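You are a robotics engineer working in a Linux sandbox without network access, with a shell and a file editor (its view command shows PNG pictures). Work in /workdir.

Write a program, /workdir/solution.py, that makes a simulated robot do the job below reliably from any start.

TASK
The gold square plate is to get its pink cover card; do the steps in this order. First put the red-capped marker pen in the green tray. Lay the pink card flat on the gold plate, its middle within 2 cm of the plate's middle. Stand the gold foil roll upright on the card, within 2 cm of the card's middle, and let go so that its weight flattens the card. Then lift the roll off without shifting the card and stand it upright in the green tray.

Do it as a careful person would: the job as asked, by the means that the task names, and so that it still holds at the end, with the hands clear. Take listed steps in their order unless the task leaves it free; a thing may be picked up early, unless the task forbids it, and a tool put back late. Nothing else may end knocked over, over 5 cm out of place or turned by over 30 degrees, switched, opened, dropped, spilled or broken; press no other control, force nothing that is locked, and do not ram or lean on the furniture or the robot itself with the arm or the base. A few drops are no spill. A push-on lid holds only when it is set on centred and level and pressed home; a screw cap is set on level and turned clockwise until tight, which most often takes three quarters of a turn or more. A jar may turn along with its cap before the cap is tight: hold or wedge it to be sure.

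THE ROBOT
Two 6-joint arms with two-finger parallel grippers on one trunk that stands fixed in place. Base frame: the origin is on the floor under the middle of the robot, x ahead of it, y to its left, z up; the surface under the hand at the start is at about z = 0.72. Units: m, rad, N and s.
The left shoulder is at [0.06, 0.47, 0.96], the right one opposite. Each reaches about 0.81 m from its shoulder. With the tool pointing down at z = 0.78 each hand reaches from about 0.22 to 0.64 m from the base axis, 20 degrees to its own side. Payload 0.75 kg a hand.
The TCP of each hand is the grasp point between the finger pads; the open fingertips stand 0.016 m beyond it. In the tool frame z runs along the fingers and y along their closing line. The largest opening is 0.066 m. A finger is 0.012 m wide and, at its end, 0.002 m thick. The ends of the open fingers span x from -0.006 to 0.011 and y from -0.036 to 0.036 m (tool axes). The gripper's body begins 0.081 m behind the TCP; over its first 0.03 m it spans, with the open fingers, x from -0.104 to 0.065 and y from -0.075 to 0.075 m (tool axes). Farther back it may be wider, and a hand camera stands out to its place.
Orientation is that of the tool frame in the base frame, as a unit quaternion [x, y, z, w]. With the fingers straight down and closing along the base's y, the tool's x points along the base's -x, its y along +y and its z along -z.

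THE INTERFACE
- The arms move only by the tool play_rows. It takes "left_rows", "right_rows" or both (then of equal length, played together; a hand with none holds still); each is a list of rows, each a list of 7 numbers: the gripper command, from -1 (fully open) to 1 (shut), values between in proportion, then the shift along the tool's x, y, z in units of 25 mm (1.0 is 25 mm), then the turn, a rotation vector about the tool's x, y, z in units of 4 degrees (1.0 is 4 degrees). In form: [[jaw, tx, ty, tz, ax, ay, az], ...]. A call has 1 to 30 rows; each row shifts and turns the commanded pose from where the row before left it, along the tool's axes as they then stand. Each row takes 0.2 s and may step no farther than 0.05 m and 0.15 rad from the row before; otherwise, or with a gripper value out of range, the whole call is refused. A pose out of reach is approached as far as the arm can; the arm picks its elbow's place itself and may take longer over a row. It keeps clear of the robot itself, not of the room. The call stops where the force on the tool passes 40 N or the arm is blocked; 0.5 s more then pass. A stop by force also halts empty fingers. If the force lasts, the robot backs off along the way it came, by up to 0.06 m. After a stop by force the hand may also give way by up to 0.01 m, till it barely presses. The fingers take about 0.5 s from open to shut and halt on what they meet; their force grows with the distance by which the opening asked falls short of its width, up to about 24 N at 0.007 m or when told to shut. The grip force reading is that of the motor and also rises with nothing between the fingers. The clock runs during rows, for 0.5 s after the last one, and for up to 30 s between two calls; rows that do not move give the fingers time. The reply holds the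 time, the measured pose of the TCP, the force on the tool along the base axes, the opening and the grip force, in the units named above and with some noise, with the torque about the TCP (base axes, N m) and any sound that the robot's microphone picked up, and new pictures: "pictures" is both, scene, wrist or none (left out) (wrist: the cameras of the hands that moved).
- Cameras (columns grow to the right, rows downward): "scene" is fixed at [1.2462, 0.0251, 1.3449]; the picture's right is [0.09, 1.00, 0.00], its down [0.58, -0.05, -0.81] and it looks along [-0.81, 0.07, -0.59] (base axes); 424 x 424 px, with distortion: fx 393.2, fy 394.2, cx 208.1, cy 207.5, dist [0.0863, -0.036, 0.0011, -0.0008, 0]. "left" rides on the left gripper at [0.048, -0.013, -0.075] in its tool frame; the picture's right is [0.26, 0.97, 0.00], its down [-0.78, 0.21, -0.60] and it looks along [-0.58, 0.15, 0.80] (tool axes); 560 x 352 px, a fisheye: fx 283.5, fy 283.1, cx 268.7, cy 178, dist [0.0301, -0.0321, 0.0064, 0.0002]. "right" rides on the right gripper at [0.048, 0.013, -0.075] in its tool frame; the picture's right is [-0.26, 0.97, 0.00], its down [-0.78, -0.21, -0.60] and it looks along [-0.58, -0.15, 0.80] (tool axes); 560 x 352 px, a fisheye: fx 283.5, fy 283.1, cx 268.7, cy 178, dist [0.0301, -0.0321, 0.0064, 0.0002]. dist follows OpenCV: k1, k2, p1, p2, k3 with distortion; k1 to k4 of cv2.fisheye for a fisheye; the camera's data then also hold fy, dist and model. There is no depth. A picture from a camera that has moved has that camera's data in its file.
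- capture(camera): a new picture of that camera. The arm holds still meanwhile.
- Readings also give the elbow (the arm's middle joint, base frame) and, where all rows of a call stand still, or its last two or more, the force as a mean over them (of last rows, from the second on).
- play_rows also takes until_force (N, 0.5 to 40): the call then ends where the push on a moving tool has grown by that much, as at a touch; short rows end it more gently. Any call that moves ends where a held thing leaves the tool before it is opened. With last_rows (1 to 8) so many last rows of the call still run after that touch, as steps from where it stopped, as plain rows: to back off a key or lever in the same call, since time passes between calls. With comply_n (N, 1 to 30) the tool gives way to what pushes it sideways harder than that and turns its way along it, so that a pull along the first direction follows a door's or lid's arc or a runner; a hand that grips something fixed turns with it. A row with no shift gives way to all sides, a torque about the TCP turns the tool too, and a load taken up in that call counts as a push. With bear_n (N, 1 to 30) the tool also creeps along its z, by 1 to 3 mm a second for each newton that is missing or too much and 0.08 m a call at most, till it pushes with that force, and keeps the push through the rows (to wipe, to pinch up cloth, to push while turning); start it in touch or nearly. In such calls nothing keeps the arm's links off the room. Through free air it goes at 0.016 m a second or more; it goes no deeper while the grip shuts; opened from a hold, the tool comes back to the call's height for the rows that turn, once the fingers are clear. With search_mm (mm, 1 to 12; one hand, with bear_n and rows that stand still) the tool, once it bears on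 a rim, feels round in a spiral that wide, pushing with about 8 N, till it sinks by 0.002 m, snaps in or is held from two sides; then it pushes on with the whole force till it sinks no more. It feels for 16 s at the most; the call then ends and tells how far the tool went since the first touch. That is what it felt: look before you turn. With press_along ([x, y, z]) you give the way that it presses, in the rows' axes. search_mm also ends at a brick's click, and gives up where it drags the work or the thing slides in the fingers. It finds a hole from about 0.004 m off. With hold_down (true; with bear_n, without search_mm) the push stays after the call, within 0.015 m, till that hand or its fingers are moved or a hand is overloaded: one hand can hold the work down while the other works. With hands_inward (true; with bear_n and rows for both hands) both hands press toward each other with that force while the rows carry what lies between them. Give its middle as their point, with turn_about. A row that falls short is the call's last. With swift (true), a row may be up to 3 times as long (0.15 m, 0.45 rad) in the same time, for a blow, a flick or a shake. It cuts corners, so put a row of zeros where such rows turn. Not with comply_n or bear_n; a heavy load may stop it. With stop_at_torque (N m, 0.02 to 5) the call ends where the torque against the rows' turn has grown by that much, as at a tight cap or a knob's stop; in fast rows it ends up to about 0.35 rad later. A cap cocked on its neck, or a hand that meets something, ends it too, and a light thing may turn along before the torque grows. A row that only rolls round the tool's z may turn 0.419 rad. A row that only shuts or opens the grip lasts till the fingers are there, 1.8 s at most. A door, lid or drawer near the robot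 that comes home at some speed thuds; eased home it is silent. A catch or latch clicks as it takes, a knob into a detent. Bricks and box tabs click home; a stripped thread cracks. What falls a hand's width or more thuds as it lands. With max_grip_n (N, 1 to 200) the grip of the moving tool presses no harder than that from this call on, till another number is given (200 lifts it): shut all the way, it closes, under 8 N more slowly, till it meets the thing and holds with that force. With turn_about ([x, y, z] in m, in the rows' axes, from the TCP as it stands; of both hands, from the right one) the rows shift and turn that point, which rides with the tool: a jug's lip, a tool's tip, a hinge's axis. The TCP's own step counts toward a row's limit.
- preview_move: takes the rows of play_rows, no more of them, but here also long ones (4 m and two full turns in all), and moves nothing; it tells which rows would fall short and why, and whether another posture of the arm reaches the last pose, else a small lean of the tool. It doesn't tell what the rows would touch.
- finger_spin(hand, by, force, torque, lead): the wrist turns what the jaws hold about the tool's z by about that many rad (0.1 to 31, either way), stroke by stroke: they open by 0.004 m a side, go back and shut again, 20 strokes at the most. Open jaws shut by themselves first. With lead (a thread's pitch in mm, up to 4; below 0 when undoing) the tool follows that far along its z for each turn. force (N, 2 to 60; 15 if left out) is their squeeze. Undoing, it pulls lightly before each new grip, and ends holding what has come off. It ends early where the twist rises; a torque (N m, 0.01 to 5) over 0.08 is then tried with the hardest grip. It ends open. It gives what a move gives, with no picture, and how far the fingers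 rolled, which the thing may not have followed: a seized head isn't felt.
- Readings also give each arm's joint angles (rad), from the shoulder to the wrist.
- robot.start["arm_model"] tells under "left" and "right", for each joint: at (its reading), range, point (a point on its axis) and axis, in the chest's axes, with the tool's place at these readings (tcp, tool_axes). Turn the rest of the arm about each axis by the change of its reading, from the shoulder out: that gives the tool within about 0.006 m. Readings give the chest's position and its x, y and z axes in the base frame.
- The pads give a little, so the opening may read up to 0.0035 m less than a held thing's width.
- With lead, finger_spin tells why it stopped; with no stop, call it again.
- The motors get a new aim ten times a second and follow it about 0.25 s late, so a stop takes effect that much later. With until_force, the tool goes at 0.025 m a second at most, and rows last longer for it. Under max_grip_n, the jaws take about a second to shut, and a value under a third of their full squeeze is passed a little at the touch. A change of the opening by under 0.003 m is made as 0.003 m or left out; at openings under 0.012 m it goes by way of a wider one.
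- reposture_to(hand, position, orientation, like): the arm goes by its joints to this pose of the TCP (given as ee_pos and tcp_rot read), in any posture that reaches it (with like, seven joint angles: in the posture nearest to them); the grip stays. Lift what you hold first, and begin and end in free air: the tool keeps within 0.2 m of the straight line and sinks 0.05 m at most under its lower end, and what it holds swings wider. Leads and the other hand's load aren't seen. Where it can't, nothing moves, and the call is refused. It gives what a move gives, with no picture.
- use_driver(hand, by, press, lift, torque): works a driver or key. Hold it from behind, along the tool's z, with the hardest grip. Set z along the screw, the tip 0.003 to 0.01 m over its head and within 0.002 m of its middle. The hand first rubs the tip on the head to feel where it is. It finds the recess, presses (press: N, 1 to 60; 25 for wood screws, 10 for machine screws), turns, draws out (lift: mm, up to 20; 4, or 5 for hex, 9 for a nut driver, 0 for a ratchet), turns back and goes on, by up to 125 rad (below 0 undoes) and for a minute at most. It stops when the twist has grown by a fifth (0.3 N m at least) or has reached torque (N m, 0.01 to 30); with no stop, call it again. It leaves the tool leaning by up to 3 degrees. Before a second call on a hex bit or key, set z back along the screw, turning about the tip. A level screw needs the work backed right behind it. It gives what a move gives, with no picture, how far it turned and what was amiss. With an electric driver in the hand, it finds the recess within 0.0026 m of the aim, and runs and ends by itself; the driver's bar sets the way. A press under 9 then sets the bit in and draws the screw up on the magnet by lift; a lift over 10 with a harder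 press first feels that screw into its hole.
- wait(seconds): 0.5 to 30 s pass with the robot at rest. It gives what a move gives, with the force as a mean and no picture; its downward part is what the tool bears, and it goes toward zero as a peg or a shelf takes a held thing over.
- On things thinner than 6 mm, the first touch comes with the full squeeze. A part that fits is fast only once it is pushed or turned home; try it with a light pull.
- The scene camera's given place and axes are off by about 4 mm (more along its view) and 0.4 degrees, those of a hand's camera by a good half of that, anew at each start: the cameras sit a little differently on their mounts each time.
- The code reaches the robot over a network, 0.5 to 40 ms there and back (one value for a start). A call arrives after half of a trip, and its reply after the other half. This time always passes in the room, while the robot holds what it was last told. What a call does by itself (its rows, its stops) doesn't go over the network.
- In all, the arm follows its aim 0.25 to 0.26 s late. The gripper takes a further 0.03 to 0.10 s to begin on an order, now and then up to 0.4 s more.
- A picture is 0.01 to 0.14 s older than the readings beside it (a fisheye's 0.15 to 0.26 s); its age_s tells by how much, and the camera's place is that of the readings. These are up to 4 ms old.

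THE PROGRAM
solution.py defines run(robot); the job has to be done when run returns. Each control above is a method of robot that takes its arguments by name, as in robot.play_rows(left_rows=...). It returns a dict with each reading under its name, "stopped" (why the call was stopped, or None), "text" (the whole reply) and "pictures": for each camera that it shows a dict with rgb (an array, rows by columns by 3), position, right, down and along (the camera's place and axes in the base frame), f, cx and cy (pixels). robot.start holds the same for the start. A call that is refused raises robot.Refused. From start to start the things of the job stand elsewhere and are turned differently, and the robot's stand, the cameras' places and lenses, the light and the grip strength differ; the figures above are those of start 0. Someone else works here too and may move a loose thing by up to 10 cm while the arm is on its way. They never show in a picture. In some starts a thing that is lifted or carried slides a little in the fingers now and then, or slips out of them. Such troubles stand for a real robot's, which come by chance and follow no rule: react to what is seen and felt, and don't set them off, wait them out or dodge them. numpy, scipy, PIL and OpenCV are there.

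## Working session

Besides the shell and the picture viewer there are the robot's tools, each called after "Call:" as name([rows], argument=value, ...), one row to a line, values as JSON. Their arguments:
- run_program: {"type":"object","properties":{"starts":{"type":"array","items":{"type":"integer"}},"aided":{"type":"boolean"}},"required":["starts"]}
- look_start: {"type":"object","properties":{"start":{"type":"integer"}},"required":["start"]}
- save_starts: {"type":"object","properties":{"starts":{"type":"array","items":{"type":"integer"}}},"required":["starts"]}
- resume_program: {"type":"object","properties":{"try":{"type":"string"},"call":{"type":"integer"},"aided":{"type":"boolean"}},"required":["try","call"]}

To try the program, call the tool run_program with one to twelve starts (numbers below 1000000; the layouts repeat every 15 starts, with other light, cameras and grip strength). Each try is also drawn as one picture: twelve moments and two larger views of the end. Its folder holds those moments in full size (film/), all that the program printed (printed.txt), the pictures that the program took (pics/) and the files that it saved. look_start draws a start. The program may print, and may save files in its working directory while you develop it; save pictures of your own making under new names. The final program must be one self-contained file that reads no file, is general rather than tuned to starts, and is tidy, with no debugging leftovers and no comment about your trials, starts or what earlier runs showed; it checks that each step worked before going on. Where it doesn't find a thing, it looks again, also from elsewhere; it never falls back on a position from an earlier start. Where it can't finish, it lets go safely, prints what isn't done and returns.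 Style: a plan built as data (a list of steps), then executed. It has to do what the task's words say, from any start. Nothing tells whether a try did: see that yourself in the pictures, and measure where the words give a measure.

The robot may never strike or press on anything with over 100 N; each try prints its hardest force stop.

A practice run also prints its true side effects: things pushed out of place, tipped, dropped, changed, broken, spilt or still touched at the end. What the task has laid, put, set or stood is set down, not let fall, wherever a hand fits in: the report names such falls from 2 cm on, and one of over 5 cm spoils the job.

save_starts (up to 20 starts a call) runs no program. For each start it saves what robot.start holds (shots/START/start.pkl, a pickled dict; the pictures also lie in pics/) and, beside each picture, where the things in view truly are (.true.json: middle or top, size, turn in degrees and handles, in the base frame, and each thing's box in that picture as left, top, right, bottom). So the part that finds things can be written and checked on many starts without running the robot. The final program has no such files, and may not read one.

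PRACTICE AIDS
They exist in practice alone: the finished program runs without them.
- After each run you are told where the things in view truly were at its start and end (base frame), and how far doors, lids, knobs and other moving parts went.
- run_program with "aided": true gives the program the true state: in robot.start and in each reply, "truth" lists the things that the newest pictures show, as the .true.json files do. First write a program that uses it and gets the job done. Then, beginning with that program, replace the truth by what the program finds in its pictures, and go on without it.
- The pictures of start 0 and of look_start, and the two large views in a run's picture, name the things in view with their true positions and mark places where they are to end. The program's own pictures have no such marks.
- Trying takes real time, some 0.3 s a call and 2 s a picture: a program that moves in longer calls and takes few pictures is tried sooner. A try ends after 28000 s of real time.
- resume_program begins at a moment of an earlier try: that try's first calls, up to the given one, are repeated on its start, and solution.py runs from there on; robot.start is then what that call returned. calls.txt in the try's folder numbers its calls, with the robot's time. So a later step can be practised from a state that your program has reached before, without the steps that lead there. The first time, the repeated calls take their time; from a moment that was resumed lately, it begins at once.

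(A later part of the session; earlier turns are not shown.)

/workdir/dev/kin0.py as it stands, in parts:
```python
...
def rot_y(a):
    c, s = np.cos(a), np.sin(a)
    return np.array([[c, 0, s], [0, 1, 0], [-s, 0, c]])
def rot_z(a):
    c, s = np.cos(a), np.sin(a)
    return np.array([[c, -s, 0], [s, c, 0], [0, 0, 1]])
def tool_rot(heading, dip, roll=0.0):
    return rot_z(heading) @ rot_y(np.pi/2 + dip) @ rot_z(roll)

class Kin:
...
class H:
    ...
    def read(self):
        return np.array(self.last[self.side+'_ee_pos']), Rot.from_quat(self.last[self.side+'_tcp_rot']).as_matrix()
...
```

View /workdir/pics/m_a.png

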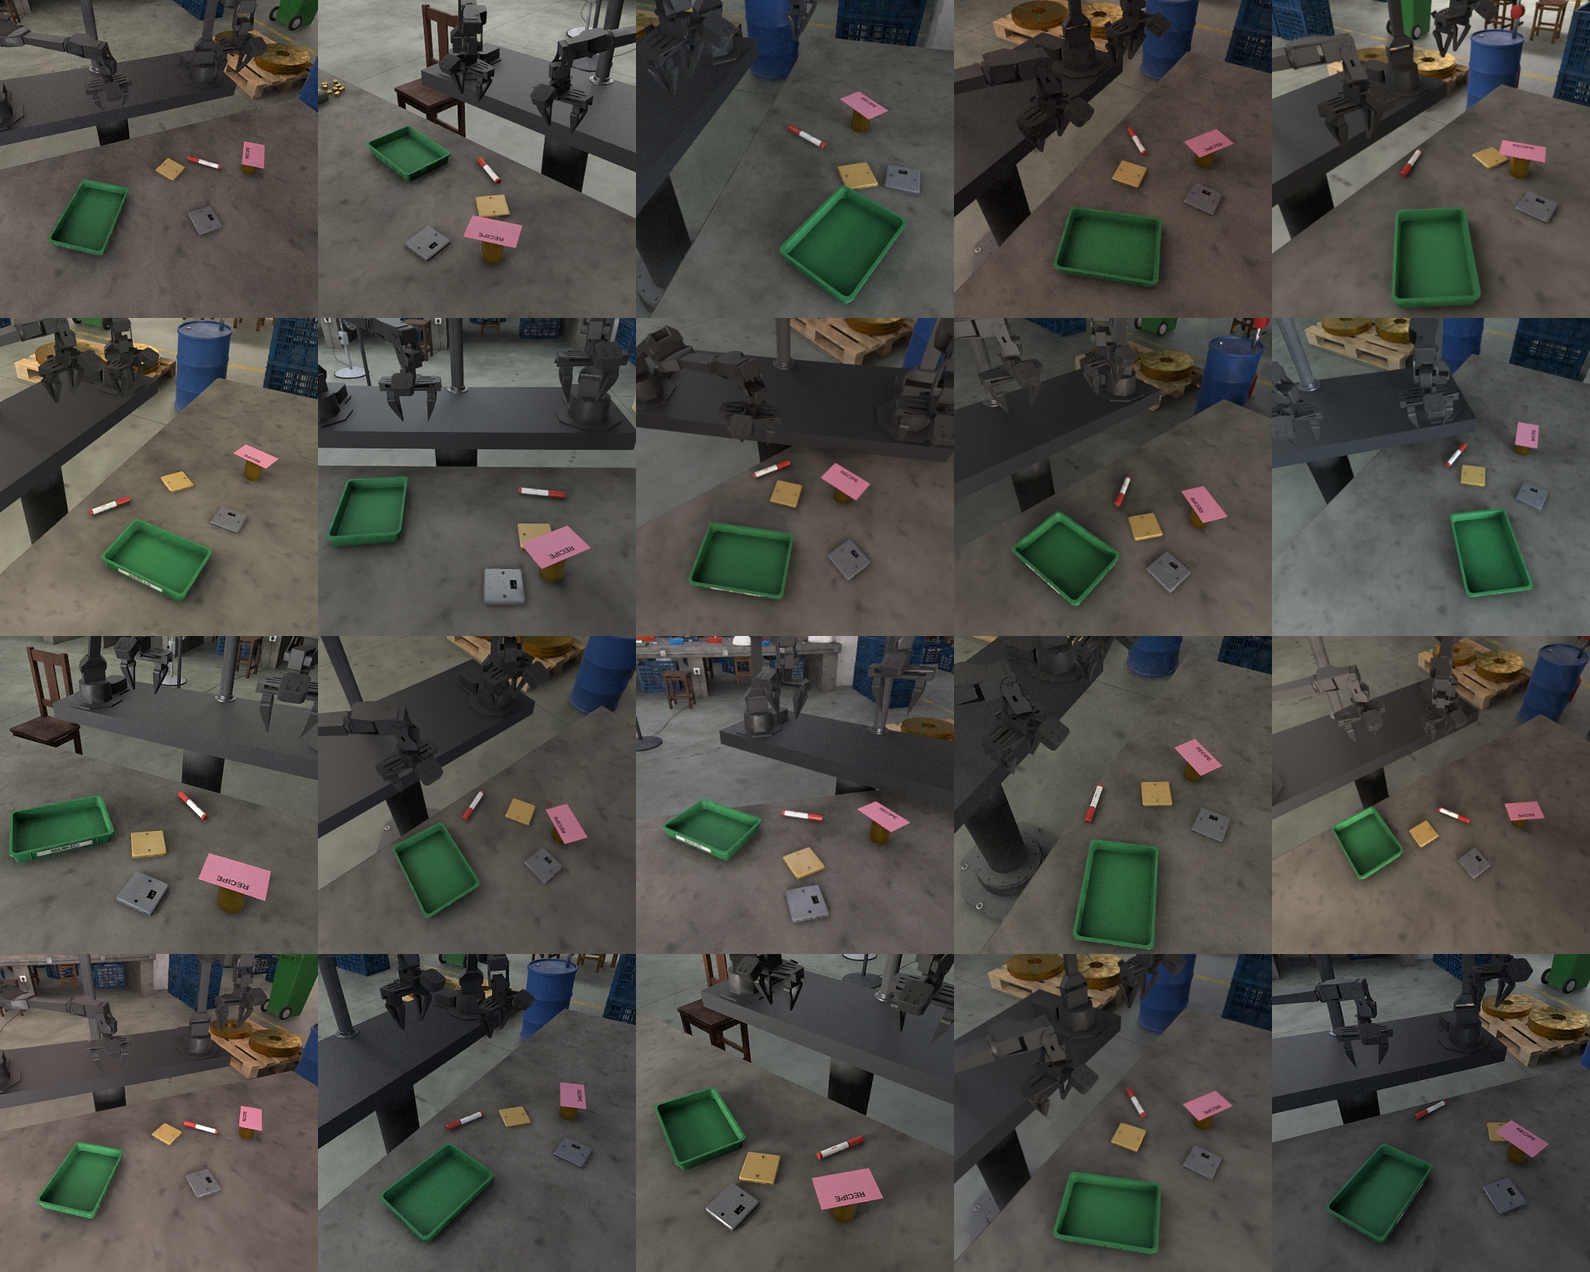

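View /workdir/pics/m_b.png

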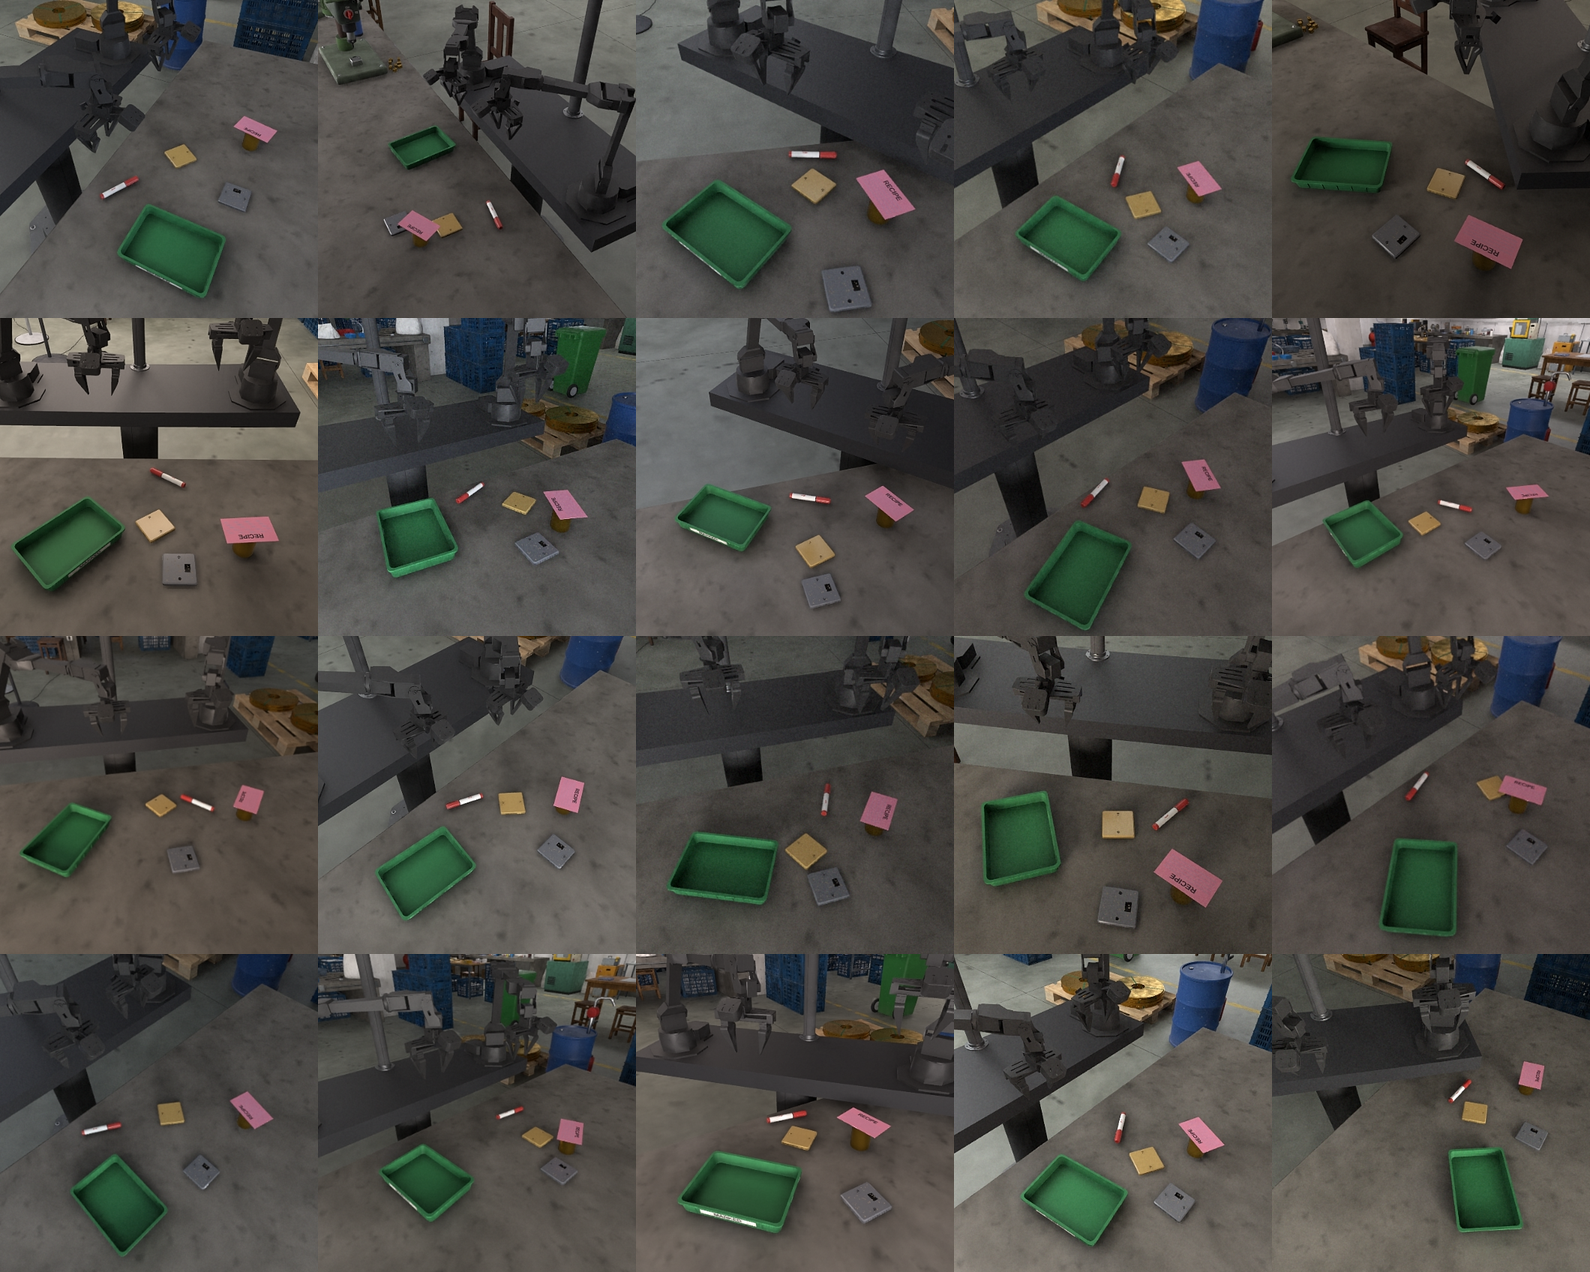

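```bash
cd /workdir; cat >> dev/kin0.py <<'E'

def _ik(self, p, R):
    s = self.sign
    w = p - R[:,2]*self.hand - self.shoulder
    a = np.arctan2(w[1], w[0]); r = np.hypot(w[0], w[1]); d = np.hypot(r, w[2])
    c = (self.upper**2 + d*d - self.fore**2)/(2*self.upper*d)
    if abs(c) > 1: return []
    u = np.arctan2(r, w[2]) - np.arccos(c)
    f = np.arctan2(r - self.upper*np.sin(u), w[2] - self.upper*np.cos(u))
    M = (rot_z(a) @ rot_y(f)).T @ R
    out = []
    for k in (1, -1):
        q6 = k*np.arccos(np.clip(M[2,2], -1, 1))
        a5 = np.arctan2(k*M[1,2], k*M[0,2]); a7 = np.arctan2(k*M[2,1], -k*M[2,0])
        out.append(np.array([s*a, u-self.bend, 0, f-u+self.bend, s*a5, q6, s*a7]))
    return out
Kin.ik = _ik
E
cat dev/kin0.py > solution.py; cat >> solution.py <<'E'

def run(robot):
    log = []
    L = H(robot, 'left', log)
    L.report = lambda: None
    K = Kin(robot.start, 'left')
    d = np.radians
    np.set_printoptions(linewidth=200, suppress=True)
    def go(p, R, **kw):
        L.go(p, R, **kw)
        q = np.array(L.last['left_joint angles'])
        qc = min(K.ik(L.p, L.R), key=lambda x: np.abs(x-q).sum())
        mp, mR = L.read()
        print(L.last['clock'], 'cmd', L.p.round(3), 'err', ((mp-L.p)*1000).round(1), 'q', (q*1000).round(0)[[0,1,3,4,5,6]], 'q-qc', ((q-qc)*1000).round(0)[[0,1,3,4,5,6]], 'F', L.last['left_ft_force'])
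    for p, R in (((0.58,0.2,0.90), tool_rot(d(-30), d(55))), ((0.45,0.2,0.88), tool_rot(d(-30), d(90))), ((0.62,0.3,0.92), tool_rot(d(-40), d(15), d(90)))):
        p = np.array(p)
        print('pose')
        go(p, R)
        go(p, R, still=5)
        for ax in (2, 0, 1):
            for s in [1]*6+[-1]*8+[1]*2:
                p = p + np.eye(3)[ax]*0.006*s*(-1 if ax==2 else 1)
                go(p, R)
            print()
E
```

```text
(no output)
```

Call:
run_program(starts=[0])

```text
start 0: the program ran to its end; ended at 121 s after 150 calls; force stops 0; side effects: none; picture: runs/005_start0/film.png
truly, at the start (base frame, m): marker pen middle [0.412, 0.123, 0.729], turned -124.0 degrees; tray middle [0.675, -0.142, 0.737], turned 137.0 degrees; lot card middle [0.684, 0.324, 0.804], turned -85.0 degrees; blanking plate middle [0.612, 0.085, 0.724], turned 34.0 degrees; foil roll middle [0.684, 0.324, 0.761], turned -85.0 degrees; dusty plate middle [0.75, 0.15, 0.724], turned 180.0 degrees
truly, at the end (base frame, m): marker pen middle [0.412, 0.123, 0.729], turned -124.0 degrees; tray middle [0.675, -0.142, 0.737], turned 137.0 degrees; lot card middle [0.684, 0.324, 0.804], turned -85.0 degrees; blanking plate middle [0.612, 0.085, 0.724], turned 34.0 degrees; foil roll middle [0.684, 0.324, 0.761], turned -85.0 degrees; dusty plate middle [0.75, 0.15, 0.724], turned 180.0 degrees
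 1459.] F [7.4, -4.6, -3.1]
109.7 cmd [0.62  0.312 0.92 ] err [-69.8 -41.1 -23.7] q [  415.   328.  1967. -1738.    79.   616.] q-qc [ 333. -209.  132. -773.  825. 1553.] F [13.4, -8.2, -8.2]
110.5 cmd [0.62  0.318 0.92 ] err [-72.6 -41.8 -23.5] q [  405.   316.  1986. -1862.    73.   735.] q-qc [ 337. -220.  149. -881.  828. 1665.] F [13.5, -5.9, -7.5]
111.4 cmd [0.62  0.324 0.92 ] err [-76.1 -43.  -22.7] q [  396.   302.  2007. -2009.    68.   874.] q-qc [  343.  -234.   169. -1013.   832.  1797.] F [13.8, -6.8, -7.1]
112.1 cmd [0.62 0.33 0.92] err [-78.9 -43.6 -21.8] q [  386.   288.  2026. -2129.    65.   990.] q-qc [  347.  -247.   186. -1117.   838.  1906.] F [12.4, -6.1, -8.1]
112.9 cmd [0.62  0.336 0.92 ] err [-81.5 -44.8 -20.7] q [  377.   274.  2042. -2260.    63.  1115.] q-qc [  353.  -261.   201. -1233.   844.  2024.] F [13.0, -6.2, -8.0]
113.6 cmd [0.62 0.33 0.92] err [-82.4 -40.6 -20.6] q [  380.   274.  2042. -2279.    61.  1136.] q-qc [  341.  -261.   202. -1267.   834.  2052.] F [0.1, 0.5, -2.8]
114.4 cmd [0.62  0.324 0.92 ] err [-80.6 -39.3 -16.6] q [  389.   274.  2030. -2178.    63.  1038.] q-qc [  336.  -262.   192. -1182.   827.  1961.] F [-7.7, 4.0, 2.7]
115.1 cmd [0.62  0.318 0.92 ] err [-76.4 -39.1 -12.1] q [  400.   279.  2011. -2042.    66.   908.] q-qc [  332.  -257.   174. -1061.   821.  1838.] F [-11.0, 6.1, 4.3]
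115.9 cmd [0.62  0.312 0.92 ] err [-72.9 -38.2 -12.7] q [  408.   293.  1990. -1890.    70.   763.] q-qc [ 326. -244.  155. -925.  816. 1700.] F [-10.4, 6.1, 6.6]
116.6 cmd [0.62  0.306 0.92 ] err [-69.5 -36.9 -11.8] q [  415.   305.  1967. -1733.    75.   609.] q-qc [ 318. -234.  135. -783.  812. 1553.] F [-11.4, 5.7, 5.5]
117.4 cmd [0.62 0.3  0.92] err [-66.2 -36.2 -12.6] q [  426.   319.  1946. -1641.    82.   525.] q-qc [ 315. -221.  116. -707.  810. 1476.] F [-10.4, 6.8, 5.3]
118.3 cmd [0.62  0.294 0.92 ] err [-62.5 -35.  -12.3] q [  433.   333.  1923. -1527.    89.   414.] q-qc [ 308. -209.   97. -609.  808. 1372.] F [-9.7, 6.8, 5.3]
119.2 cmd [0.62  0.288 0.92 ] err [-59.5 -33.7 -12.9] q [  442.   346.  1902. -1429.    96.   325.] q-qc [ 302. -197.   79. -526.  806. 1291.] F [-10.8, 7.5, 3.9]
120.0 cmd [0.62  0.294 0.92 ] err [-59.5 -38.9 -13.1] q [  440.   346.  1906. -1464.    96.   354.] q-qc [ 315. -196.   80. -546.  815. 1312.] F [5.2, -4.3, -1.4]
120.7 cmd [0.62 0.3  0.92] err [-63.8 -39.1 -20.6] q [  433.   346.  1929. -1567.    93.   454.] q-qc [ 322. -194.   99. -633.  821. 1405.] F [8.3, -6.7, -4.9]
```

```bash
cd /workdir; cat runs/*_start0/printed.txt | tail -165 | cut -c1-200 | head -112
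```

```text
left t 24.4 cmd [ 0.56 -0.03  0.86] err mm [1.  3.5 0.7] deg [0.62 0.16 0.49] q [0.784, 0.909, 0.0, 1.026, -0.023, 0.342, 0.021] F [-15.3, 17.7, 3.3] w 0.066 0.0
   fk err [-0.2 -0.7  0.2] [-0.07 -0.06 -0.1 ]
left t 27.6 cmd [0.5  0.3  0.95] err mm [ 1.6 -0.9 -5.9] deg [0.05 0.45 0.07] q [0.375, 0.154, 0.0, 1.864, -0.021, 0.609, 0.04] F [14.2, -5.8, -2.4] w 0.066 0.0
pose
2.0 cmd [0.58 0.2  0.9 ] err [-6.5  1.5  1.3] q [ 473.  501. 1511.   52.  534.  -82.] q-qc [  5. -15.  17. -12.  12.  19.] F [-14.9, 6.4, 0.4]
3.7 cmd [0.58 0.2  0.9 ] err [-5.4  0.8  0.6] q [ 473.  504. 1510.   54.  531.  -84.] q-qc [  5. -12.  16. -10.   9.  17.] F [-15.9, 6.5, 2.2]
4.5 cmd [0.58  0.2   0.894] err [-3.5  0.1  3.1] q [ 471.  513. 1510.   56.  515.  -89.] q-qc [  3. -12.   9. -10.   9.  14.] F [-9.2, 4.2, 3.1]
5.2 cmd [0.58  0.2   0.888] err [-1.5 -0.7  5.8] q [ 471.  522. 1510.   58.  499.  -93.] q-qc [  3. -12.   2. -10.   9.  12.] F [-1.2, -0.7, 4.7]
5.9 cmd [0.58  0.2   0.882] err [-0.3 -1.   6.4] q [ 471.  534. 1510.   59.  487.  -94.] q-qc [  3. -10.  -4. -11.  12.  13.] F [-2.4, -1.2, 5.1]
6.7 cmd [0.58  0.2   0.876] err [ 0.8 -1.8  7.6] q [ 471.  545. 1510.   59.  473.  -96.] q-qc [  3.  -8.  -9. -13.  13.  14.] F [2.4, -2.9, 5.9]
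7.4 cmd [0.58 0.2  0.87] err [ 1.2 -1.7  8.1] q [ 469.  553. 1513.   73.  459. -110.] q-qc [  1. -10. -11.  -1.  14.   2.] F [3.6, -3.2, 6.6]
8.2 cmd [0.58  0.2   0.864] err [ 0.9 -1.4  7.1] q [ 468.  564. 1520.   80.  443. -117.] q-qc [-0. -9. -9.  4. 13. -2.] F [1.4, -1.1, 6.3]
8.9 cmd [0.58 0.2  0.87] err [ 0.5 -1.   0.6] q [ 468.  565. 1520.   80.  447. -117.] q-qc [-0.  2. -4.  6.  2. -5.] F [0.9, -1.8, 0.9]
9.7 cmd [0.58  0.2   0.876] err [-1.3 -0.1 -6.7] q [ 468.  565. 1520.   79.  459. -115.] q-qc [-0. 12.  1.  7. -1. -5.] F [1.6, 0.0, -2.3]
10.4 cmd [0.58  0.2   0.882] err [ -3.4   1.  -14.5] q [ 468.  565. 1518.   77.  476. -113.] q-qc [-0. 21.  4.  7.  1. -6.] F [-6.6, 3.6, -6.4]
11.2 cmd [0.58  0.2   0.888] err [ -4.1   1.3 -19.8] q [ 468.  565. 1513.   73.  490. -110.] q-qc [-0. 31.  5.  5. -0. -5.] F [-3.8, 1.6, -7.9]
11.9 cmd [0.58  0.2   0.894] err [ -4.9   1.9 -21. ] q [ 468.  555. 1510.   72.  506. -108.] q-qc [-0. 30.  9.  6.  0. -5.] F [-2.6, 1.1, -9.5]
12.7 cmd [0.58 0.2  0.9 ] err [ -4.4   1.2 -20.9] q [ 468.  548. 1501.   70.  524. -106.] q-qc [-0. 32.  7.  6.  2. -5.] F [-2.6, 1.4, -9.1]
13.4 cmd [0.58  0.2   0.906] err [ -4.9   1.4 -20.2] q [ 468.  536. 1496.   70.  539. -105.] q-qc [-0. 28.  9.  8.  2. -6.] F [-2.0, 0.2, -8.9]
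14.2 cmd [0.58  0.2   0.912] err [ -4.1   1.3 -20.5] q [ 468.  531. 1487.   66.  555. -101.] q-qc [-0. 31.  8.  5.  2. -4.] F [-2.1, 0.9, -9.2]
14.9 cmd [0.58  0.2   0.906] err [ -3.1   0.9 -13.7] q [ 468.  529. 1487.   66.  550. -101.] q-qc [-0. 21. -0.  4. 13. -2.] F [4.5, -2.5, -4.5]
15.6 cmd [0.58 0.2  0.9 ] err [-0.8 -0.2 -6.1] q [ 468.  529. 1487.   66.  534. -101.] q-qc [-0. 13. -7.  2. 12. -0.] F [11.5, -6.7, 1.3]

16.4 cmd [0.586 0.2   0.9  ] err [-3.2  0.9 -2.2] q [ 463.  529. 1477.   72.  536. -110.] q-qc [ 1. -4. 12.  3.  2. -1.] F [-12.3, 6.1, -2.1]
17.1 cmd [0.592 0.2   0.9  ] err [-2.7 -0.6  2.2] q [ 459.  541. 1443.   75.  548. -115.] q-qc [ 2. -9.  7.  1.  1.  2.] F [-18.2, 7.1, -0.5]
17.9 cmd [0.598 0.2   0.9  ] err [-2.2  0.6  2.5] q [ 452.  557. 1414.   80.  564. -126.] q-qc [  1. -10.   8.   2.   3.  -1.] F [-17.7, 7.5, -0.2]
18.6 cmd [0.604 0.2   0.9  ] err [-2.3  0.5  2. ] q [ 447.  576. 1384.   84.  576. -131.] q-qc [ 1. -9.  9.  2.  2.  1.] F [-18.8, 8.0, 0.0]
19.4 cmd [0.61 0.2  0.9 ] err [-2.6  0.3  2.1] q [ 442.  593. 1353.   87.  590. -138.] q-qc [  1. -10.  10.   2.   1.   1.] F [-19.4, 8.3, -0.7]
20.1 cmd [0.616 0.2   0.9  ] err [-2.3 -0.3  2.6] q [ 438.  613. 1316.   89.  607. -141.] q-qc [ 2. -8.  6.  0.  3.  4.] F [-20.4, 8.0, -1.0]
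20.9 cmd [0.61 0.2  0.9 ] err [ 1.   0.8 -2.2] q [ 438.  613. 1328.   89.  604. -141.] q-qc [ -3.  10. -15.   4.  15.  -2.] F [11.7, -5.7, 2.9]
21.6 cmd [0.604 0.2   0.9  ] err [  0.    1.4 -13.5] q [ 443.  613. 1361.   86.  588. -134.] q-qc [ -3.  28. -14.   4.  14.  -2.] F [19.2, -8.6, -2.0]
22.3 cmd [0.598 0.2   0.9  ] err [ -0.2   2.2 -17.2] q [ 447.  602. 1395.   84.  572. -131.] q-qc [ -4.  35. -11.   6.  11.  -6.] F [20.7, -9.0, -2.8]
23.1 cmd [0.592 0.2   0.9  ] err [ -0.3   1.8 -17.3] q [ 454.  583. 1426.   79.  559. -122.] q-qc [ -3.  33. -10.   5.  12.  -5.] F [20.6, -8.9, -2.2]
23.8 cmd [0.586 0.2   0.9  ] err [ -0.3   2.  -17.3] q [ 457.  567. 1457.   77.  543. -117.] q-qc [-5. 34. -8.  8.  9. -8.] F [19.9, -8.7, -3.1]
24.6 cmd [0.58 0.2  0.9 ] err [  0.3   2.1 -15.7] q [ 463.  550. 1482.   72.  534. -108.] q-qc [ -5.  34. -12.   8.  12.  -7.] F [19.4, -8.9, -3.0]
25.3 cmd [0.574 0.2   0.9  ] err [  0.3   1.9 -15.3] q [ 469.  532. 1511.   66.  520.  -99.] q-qc [ -5.  32. -12.   8.  11.  -7.] F [19.0, -8.5, -3.4]
26.1 cmd [0.568 0.2   0.9  ] err [  0.    2.4 -14.8] q [ 475.  513. 1541.   59.  508.  -89.] q-qc [-5. 29. -9.  6. 11. -7.] F [18.1, -8.6, -4.2]
26.8 cmd [0.574 0.2   0.9  ] err [-2.8  1.5 -9.9] q [ 473.  513. 1527.   63.  513.  -94.] q-qc [-1. 13.  4.  5.  4. -2.] F [-7.8, 3.7, -5.4]
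27.6 cmd [0.58 0.2  0.9 ] err [-2.5  0.5 -0.9] q [ 469.  513. 1501.   66.  525. -101.] q-qc [ 1. -3.  7.  2.  3. -0.] F [-14.6, 5.8, -1.1]

28.3 cmd [0.58  0.206 0.9  ] err [-0.6 -1.4 -0.7] q [ 459.  513. 1501.   79.  525. -120.] q-qc [ 2.  5. -8.  1.  9.  2.] F [8.3, -5.1, 2.7]
29.1 cmd [0.58  0.212 0.9  ] err [-0.5 -1.5 -4.9] q [ 447.  513. 1513.   93.  522. -141.] q-qc [ 2. 13. -9.  1. 11.  4.] F [12.2, -5.9, 1.6]
29.8 cmd [0.58  0.218 0.9  ] err [ -1.5  -1.2 -10.3] q [ 436.  513. 1531.  108.  513. -166.] q-qc [ 3. 20. -5.  1.  6.  1.] F [15.5, -8.0, -0.3]
30.5 cmd [0.58  0.224 0.9  ] err [ -1.8   0.2 -14.8] q [ 422.  513. 1543.  126.  510. -192.] q-qc [ 0. 28. -5.  5.  7. -2.] F [18.1, -8.9, -2.6]
31.3 cmd [0.58 0.23 0.9 ] err [ -1.5   0.4 -15.2] q [ 408.  508. 1553.  141.  508. -218.] q-qc [-2. 30. -8.  4.  9. -4.] F [18.0, -8.7, -3.5]
32.0 cmd [0.58  0.236 0.9  ] err [ -1.4  -0.  -15. ] q [ 396.  501. 1566.  159.  504. -243.] q-qc [-2. 30. -7.  7.  8. -6.] F [18.0, -8.3, -2.8]
32.8 cmd [0.58 0.23 0.9 ] err [ -3.    3.3 -15.3] q [ 405.  501. 1566.  147.  504. -223.] q-qc [-5. 23.  5. 10.  5. -9.] F [6.2, -1.3, -4.6]
33.5 cmd [0.58  0.224 0.9  ] err [ -3.5   3.6 -13. ] q [ 417.  501. 1560.  131.  504. -197.] q-qc [-5. 16. 12. 10.  1. -7.] F [-4.1, 3.3, -7.2]
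34.3 cmd [0.58  0.218 0.9  ] err [-2.5  3.5 -8.5] q [ 428.  501. 1546.  115.  508. -176.] q-qc [-5.  8. 10.  8.  1. -9.] F [-9.1, 5.7, -5.1]
35.0 cmd [0.58  0.212 0.9  ] err [-1.7  2.8 -3.3] q [ 440.  501. 1531.  101.  513. -152.] q-qc [-5.  1.  9.  9.  2. -7.] F [-12.0, 6.5, -2.6]
35.8 cmd [0.58  0.206 0.9  ] err [-1.1  3.1  1.4] q [ 452.  501. 1517.   86.  518. -129.] q-qc [-5. -7.  8.  8.  2. -7.] F [-16.5, 8.3, -1.5]
36.5 cmd [0.58 0.2  0.9 ] err [-1.4  1.7  2.6] q [ 466.  508. 1499.   70.  525. -103.] q-qc [-2. -8.  5.  6.  3. -2.] F [-15.7, 8.7, -1.2]
37.2 cmd [0.58  0.194 0.9  ] err [-1.4  2.6  2.2] q [ 475.  515. 1487.   56.  531.  -86.] q-qc [ -4. -10.   7.   6.   4.  -6.] F [-15.7, 9.3, -1.0]
38.0 cmd [0.58  0.188 0.9  ] err [-1.   2.2  3.3] q [ 487.  524. 1471.   44.  538.  -65.] q-qc [ -4. -10.   7.   7.   5.  -6.] F [-16.9, 8.8, -0.9]
38.7 cmd [0.58  0.194 0.9  ] err [-0.2 -2.2  3.1] q [ 483.  524. 1471.   49.  538.  -73.] q-qc [ 4. -1. -9. -1. 11.  7.] F [1.2, -1.7, 2.1]
39.5 cmd [0.58 0.2  0.9 ] err [-0.3 -2.2 -0.5] q [ 471.  524. 1482.   63.  536.  -96.] q-qc [  3.   8. -12.  -1.  14.   5.] F [9.7, -5.8, 2.8]

pose
41.2 cmd [0.45 0.2  0.88] err [ 1.   2.7 -5.9] q [ 600.  513. 1463.   -3. 1175.   79.] q-qc [-6. 10.  5. -3. -5. -3.] F [-9.1, 6.8, -4.2]
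43.0 cmd [0.45 0.2  0.88] err [ 0.5  3.  -5.9] q [ 600.  513. 1463.   -3. 1178.   80.] q-qc [-6. 10.  5. -3. -2. -2.] F [-9.3, 7.0, -5.2]
43.7 cmd [0.45  0.2   0.874] err [1.9 1.9 0.3] q [ 600.  513. 1463.   -3. 1168.   80.] q-qc [-6.  2. -3. -3.  4. -2.] F [7.9, -5.0, 3.8]
44.5 cmd [0.45  0.2   0.868] err [2.9 1.  5. ] q [ 600.  513. 1466.   -3. 1154.   80.] q-qc [-6. -7. -8. -3.  6. -2.] F [5.0, -0.9, 4.4]
45.2 cmd [0.45  0.2   0.862] err [3.2 0.  5.9] q [ 602.  520. 1473.   -3. 1134.   80.] q-qc [-4. -8. -8. -3.  1. -2.] F [4.6, -1.7, 6.4]
46.0 cmd [0.45  0.2   0.856] err [3.3 0.  7.1] q [ 602.  527. 1478.   -3. 1122.   80.] q-qc [ -4. -10. -10.  -3.   5.  -2.] F [3.5, -2.8, 5.4]
46.7 cmd [0.45 0.2  0.85] err [ 3.3 -0.1  6.6] q [ 602.  538. 1485.   -3. 1107.   80.] q-qc [-4. -8. -9. -3.  5. -2.] F [3.8, -3.0, 6.0]
47.4 cmd [0.45  0.2   0.844] err [2.9 0.3 7.2] q [ 602.  545. 1494.   -3. 1093.   80.] q-qc [ -4. -10.  -6.  -3.   7.  -2.] F [3.9, -2.9, 6.5]
48.2 cmd [0.45 0.2  0.85] err [2.1 1.  1.2] q [ 602.  545. 1494.   -3. 1098.   80.] q-qc [-4. -1.  0. -3. -4. -2.] F [0.1, 0.6, -0.8]
48.9 cmd [0.45  0.2   0.856] err [-0.5  2.8 -5. ] q [ 602.  545. 1494.   -3. 1112.   80.] q-qc [-4.  8.  6. -3. -5. -2.] F [-6.8, 4.8, -3.3]
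49.7 cmd [0.45  0.2   0.862] err [-1.8  3.8 -9.6] q [ 602.  545. 1489.   -3. 1129.   80.] q-qc [-4. 17.  8. -3. -4. -2.] F [-7.0, 4.1, -6.0]
50.4 cmd [0.45  0.2   0.868] err [ -2.8   4.3 -14.1] q [ 602.  545. 1484.   -3. 1145.   80.] q-qc [-4. 25. 10. -3. -3. -2.] F [-2.3, 2.6, -8.5]
51.2 cmd [0.45  0.2   0.874] err [ -2.9   4.5 -14.8] q [ 602.  536. 1477.   -3. 1161.   82.] q-qc [-4. 25. 11. -3. -3. -0.] F [-2.4, 1.7, -8.7]
51.9 cmd [0.45 0.2  0.88] err [ -2.5   4.1 -14.7] q [ 602.  529. 1468.   -3. 1176.   82.] q-qc [-4. 26. 10. -3. -4. -0.] F [-2.1, 0.7, -8.8]
52.6 cmd [0.45  0.2   0.886] err [ -2.6   4.1 -15.1] q [ 602.  522. 1459.   -3. 1192.   82.] q-qc [-4. 26.  9. -3. -4. -0.] F [-1.7, 0.2, -9.2]
53.4 cmd [0.45  0.2   0.892] err [ -2.2   4.2 -15.1] q [ 602.  515. 1450.   -3. 1208.   82.] q-qc [-4. 27.  9. -3. -4. -0.] F [-1.4, 1.5, -8.0]
54.1 cmd [0.45  0.2   0.886] err [-0.7  2.8 -9. ] q [ 602.  515. 1450.   -3. 1199.   82.] q-qc [-4. 19.  0. -3.  3. -0.] F [9.3, -6.5, -1.7]
54.9 cmd [0.45 0.2  0.88] err [ 1.3  1.5 -3.7] q [ 602.  515. 1452.   -3. 1183.   80.] q-qc [-4. 12. -6. -3.  3. -2.] F [10.6, -6.4, 1.3]

55.6 cmd [0.456 0.2   0.88 ] err [-2.3  1.2 -1.8] q [ 600.  515. 1447.   -2. 1183.   80.] q-qc [ 1. -4. 16. -2. -8.  5.] F [-12.9, 8.5, -2.7]
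56.4 cmd [0.462 0.2   0.88 ] err [-2.4  0.7  2.2] q [ 593.  522. 1419.   -2. 1196.   73.] q-qc [  1. -13.  16.  -2.  -7.   5.] F [-16.1, 10.4, -1.5]
57.1 cmd [0.468 0.2   0.88 ] err [-2.   0.3  1.7] q [ 586.  539. 1389.   -2. 1208.   65.] q-qc [  1. -13.  14.  -2.  -7.   4.] F [-16.5, 9.3, -1.8]
57.9 cmd [0.474 0.2   0.88 ] err [-2.   0.1  2. ] q [ 581.  559. 1358.   -2. 1222.   59.] q-qc [ 3. -9. 12. -2. -6.  5.] F [-17.5, 11.4, -2.2]
58.6 cmd [0.48 0.2  0.88] err [-1.6  0.8  2.3] q [ 572.  574. 1328.   -2. 1234.   52.] q-qc [  1. -12.  12.  -2.  -6.   4.] F [-16.6, 11.2, -2.0]
59.4 cmd [0.486 0.2   0.88 ] err [-1.9  0.4  2.2] q [ 567.  592. 1299.   -2. 1248.   45.] q-qc [  2. -11.  14.  -2.  -6.   4.] F [-18.1, 10.7, -1.6]
60.1 cmd [0.48 0.2  0.88] err [ 1.4  1.6 -1.2] q [ 567.  592. 1311.   -2. 1244.   45.] q-qc [-4.  6. -5. -2.  4. -3.] F [10.8, -5.7, 2.2]
60.9 cmd [0.474 0.2   0.88 ] err [ -0.3   3.  -10.8] q [ 574.  592. 1344.   -2. 1229.   52.] q-qc [-4. 24. -2. -2.  1. -2.] F [18.6, -11.5, -0.7]
61.6 cmd [0.468 0.2   0.88 ] err [ -0.2   2.4 -11.9] q [ 581.  579. 1368.   -2. 1220.   59.] q-qc [-4. 27. -7. -2.  5. -2.] F [19.1, -11.0, -1.7]
62.3 cmd [0.462 0.2   0.88 ] err [  0.4   2.5 -12. ] q [ 586.  564. 1396.   -2. 1206.   65.] q-qc [-6. 29. -7. -2.  3. -3.] F [18.5, -11.5, -2.2]
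63.1 cmd [0.456 0.2   0.88 ] err [  0.9   1.7 -11.7] q [ 595.  550. 1419.   -2. 1197.   73.] q-qc [ -4.  31. -12.  -2.   6.  -2.] F [17.1, -11.5, -1.1]
63.8 cmd [0.45 0.2  0.88] err [  0.9   2.5 -11.7] q [ 600.  532. 1450.   -2. 1183.   79.] q-qc [-6. 29. -8. -2.  3. -3.] F [17.5, -10.5, -2.5]
64.6 cmd [0.444 0.2   0.88 ] err [  1.3   2.9 -11.4] q [ 607.  517. 1477.   -2. 1171.   86.] q-qc [-6. 29. -8. -2.  2. -3.] F [18.3, -11.3, -2.0]
65.3 cmd [0.438 0.2   0.88 ] err [  1.4   2.7 -10.6] q [ 614.  501. 1501.   -2. 1164.   93.] q-qc [-6. 28. -9. -2.  5. -4.] F [17.4, -11.4, -2.3]
66.1 cmd [0.444 0.2   0.88 ] err [-3.6  1.5 -9.2] q [ 614.  501. 1497.   -2. 1162.   93.] q-qc [ 1. 13. 12. -2. -7.  4.] F [-6.7, 3.7, -6.2]
66.8 cmd [0.45 0.2  0.88] err [-1.3  2.  -1.7] q [ 604.  501. 1470.   -2. 1173.   84.] q-qc [-2. -2. 12. -2. -7.  2.] F [-12.4, 7.8, -3.2]

67.5 cmd [0.45  0.206 0.88 ] err [ 1.3 -0.6 -1.7] q [ 595.  501. 1470.   -2. 1173.   75.] q-qc [-0.  8. -6. -2.  0.  3.] F [-0.1, -2.0, -1.2]
68.3 cmd [0.45  0.212 0.88 ] err [ 0.4  0.1 -6.1] q [ 585.  501. 1485.   -2. 1171.   63.] q-qc [ 0. 19. -9. -2.  6.  2.] F [14.5, -9.7, 0.1]
69.0 cmd [0.45  0.218 0.88 ] err [  0.2   0.9 -10.6] q [ 572.  499. 1503.   -2. 1162.   52.] q-qc [-2. 27. -9. -2.  4.  2.] F [16.6, -11.5, -1.9]
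69.8 cmd [0.45  0.224 0.88 ] err [ -0.9   1.1 -10.4] q [ 562.  489. 1524.   -2. 1155.   42.] q-qc [-1. 27. -4. -2.  4.  3.] F [17.1, -10.3, -2.3]
70.5 cmd [0.45 0.23 0.88] err [-0.7  0.2 -9.2] q [ 552.  478. 1538.   -2. 1150.   30.] q-qc [ 0. 26. -7. -2.  5.  2.] F [17.2, -10.7, -1.7]
71.3 cmd [0.45  0.236 0.88 ] err [-1.4  0.5 -9.2] q [ 541.  466. 1555.   -2. 1143.   21.] q-qc [ 0. 23. -5. -2.  5.  4.] F [16.8, -10.3, -1.9]
72.0 cmd [0.45 0.23 0.88] err [-2.4  4.4 -9.3] q [ 546.  466. 1555.   -2. 1143.   24.] q-qc [-6. 14. 10. -2. -2. -4.] F [-0.5, 2.0, -5.4]
72.8 cmd [0.45  0.224 0.88 ] err [-1.2  3.8 -4.6] q [ 559.  466. 1539.   -2. 1148.   35.] q-qc [-4.  4. 11. -2. -3. -4.] F [-8.9, 6.3, -5.1]
73.5 cmd [0.45  0.218 0.88 ] err [-0.5  3.2  0.2] q [ 569.  466. 1520.   -2. 1157.   47.] q-qc [-5. -6.  8. -2. -1. -3.] F [-12.7, 8.6, -2.6]
74.3 cmd [0.45  0.212 0.88 ] err [-0.5  2.7  3.5] q [ 579.  468. 1506.   -2. 1161.   58.] q-qc [ -6. -14.  12.  -2.  -4.  -3.] F [-14.6, 10.7, -1.0]
75.0 cmd [0.45  0.206 0.88 ] err [-0.1  2.6  2. ] q [ 590.  482. 1489.    0. 1166.   68.] q-qc [ -5. -11.  13.   0.  -7.  -4.] F [-15.7, 10.5, -1.3]
75.8 cmd [0.45 0.2  0.88] err [-0.2  2.9  2.7] q [ 600.  490. 1471.    0. 1173.   80.] q-qc [ -6. -13.  13.   0.  -7.  -2.] F [-15.1, 10.7, -2.2]
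76.5 cmd [0.45  0.194 0.88 ] err [-0.5  3.1  2.2] q [ 611.  501. 1454.    0. 1182.   89.] q-qc [ -5. -13.  15.   0.  -6.  -3.] F [-14.1, 12.0, -1.5]
77.2 cmd [0.45  0.188 0.88 ] err [0.1 3.1 2.6] q [ 621.  513. 1431.    0. 1192.   98.] q-qc [ -5. -13.  11.   0.  -4.  -5.] F [-15.6, 11.2, -1.7]
78.0 cmd [0.45  0.194 0.88 ] err [ 0.9 -1.4  2.6] q [ 618.  513. 1431.    0. 1192.   96.] q-qc [ 2. -1. -8.  0.  4.  4.] F [6.0, -5.1, 4.0]
78.7 cmd [0.45 0.2  0.88] err [ 1.  -0.7 -1.5] q [ 606.  513. 1447.    0. 1187.   86.] q-qc [  0.  10. -11.   0.   7.   4.] F [9.7, -7.5, 2.6]

pose
```

```bash
cd /workdir; tail -54 runs/005_start0/printed.txt | head -24 | cut -c1-200
```

```text
pose
81.7 cmd [0.62 0.3  0.92] err [-61.9 -38.1 -21.2] q [  428.   351.  1922. -1520.    86.   407.] q-qc [ 317. -189.   92. -586.  814. 1358.] F [9.7, -6.9, -5.4]
83.5 cmd [0.62 0.3  0.92] err [-61.9 -38.2 -21.1] q [  428.   351.  1922. -1529.    84.   410.] q-qc [ 317. -189.   92. -595.  812. 1361.] F [10.7, -6.3, -5.2]
84.2 cmd [0.62  0.3   0.914] err [-64.  -39.3 -17.4] q [  429.   351.  1934. -1724.    84.   616.] q-qc [ 318. -203.  104. -803.  821. 1585.] F [9.9, -2.4, -3.9]
85.0 cmd [0.62  0.3   0.908] err [-66.6 -40.6 -13.3] q [  436.   351.  1946. -1915.    93.   813.] q-qc [  325.  -218.   116. -1007.   839.  1799.] F [8.4, -1.0, -1.4]
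85.9 cmd [0.62  0.3   0.902] err [-69.8 -42.7  -9.4] q [  443.   351.  1960. -2073.   106.   974.] q-qc [  332.  -232.   130. -1177.   861.  1977.] F [6.0, 0.0, 0.7]
86.7 cmd [0.62  0.3   0.896] err [-72.5 -43.6  -5.5] q [  450.   351.  1974. -2185.   119.  1091.] q-qc [  339.  -247.   145. -1300.   883.  2110.] F [3.8, 0.9, 2.5]
87.4 cmd [0.62 0.3  0.89] err [-74.9 -46.2  -2.7] q [  459.   356.  1983. -2262.   134.  1173.] q-qc [  348.  -257.   155. -1388.   907.  2207.] F [4.2, 0.7, 4.6]
88.2 cmd [0.62  0.3   0.884] err [-77.5 -47.5  -2.3] q [  464.   365.  1993. -2337.   152.  1251.] q-qc [  353.  -263.   166. -1474.   933.  2300.] F [4.6, 0.8, 4.9]
89.0 cmd [0.62 0.3  0.89] err [-78.9 -46.2 -10.9] q [  464.   365.  1993. -2281.   145.  1190.] q-qc [  353.  -248.   165. -1407.   918.  2224.] F [-4.3, 1.2, 0.1]
89.8 cmd [0.62  0.3   0.896] err [-78.8 -42.6 -18.6] q [  456.   365.  1991. -2208.   127.  1112.] q-qc [  345.  -233.   162. -1323.   891.  2131.] F [-6.4, 0.4, -2.3]
90.6 cmd [0.62  0.3   0.902] err [-75.4 -41.2 -22.1] q [  449.   365.  1977. -2108.   115.  1005.] q-qc [  338.  -218.   147. -1212.   870.  2008.] F [-3.9, -0.9, -2.2]
91.5 cmd [0.62  0.3   0.908] err [-74.3 -39.4 -28.1] q [  442.   365.  1969. -1991.   103.   885.] q-qc [  331.  -204.   139. -1083.   849.  1871.] F [-1.2, -2.4, -5.0]
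92.3 cmd [0.62  0.3   0.914] err [-70.8 -38.3 -29.8] q [  436.   361.  1957. -1848.    93.   735.] q-qc [ 325. -193.  127. -927.  830. 1704.] F [0.1, -2.4, -5.0]
93.0 cmd [0.62 0.3  0.92] err [-68.5 -35.7 -31.4] q [  428.   354.  1948. -1702.    86.   583.] q-qc [ 317. -186.  118. -768.  814. 1534.] F [0.9, -2.1, -3.8]
93.8 cmd [0.62  0.3   0.926] err [-66.  -34.  -31.5] q [  422.   346.  1939. -1496.    80.   368.] q-qc [ 311. -180.  110. -548.  799. 1301.] F [0.2, -1.6, -3.5]
94.6 cmd [0.62  0.3   0.932] err [-62.1 -33.  -32.1] q [  415.   342.  1920. -1199.    80.    66.] q-qc [ 304. -170.   93. -237.  791.  980.] F [0.8, 0.4, -3.7]
95.3 cmd [0.62  0.3   0.926] err [-61.3 -33.8 -24.6] q [  415.   342.  1920. -1278.    80.   161.] q-qc [ 304. -184.   91. -330.  799. 1094.] F [5.3, -1.0, -3.3]
96.3 cmd [0.62 0.3  0.92] err [-62.  -38.1 -17.5] q [  426.   342.  1923. -1511.    82.   398.] q-qc [ 315. -198.   93. -577.  810. 1349.] F [8.1, -3.5, -4.8]

97.0 cmd [0.626 0.3   0.92 ] err [-65.7 -35.2 -16.5] q [  419.   342.  1923. -1609.    80.   489.] q-qc [ 310. -212.  121. -661.  801. 1423.] F [-3.9, 0.3, 2.6]
97.8 cmd [0.632 0.3   0.92 ] err [-69.  -32.  -16.9] q [  408.   347.  1920. -1653.    73.   524.] q-qc [ 300. -221.  145. -690.  787. 1440.] F [-11.2, 2.5, 6.3]
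98.5 cmd [0.638 0.3   0.92 ] err [-71.1 -29.6 -20.7] q [  398.   361.  1911. -1726.    65.   592.] q-qc [ 292. -221.  164. -748.  772. 1490.] F [-12.1, 2.0, 6.6]
99.3 cmd [0.644 0.3   0.92 ] err [-73.  -27.  -23.6] q [  389.   374.  1901. -1794.    59.   653.] q-qc [ 284. -222.  182. -801.  759. 1531.] F [-11.5, 1.3, 6.3]
```

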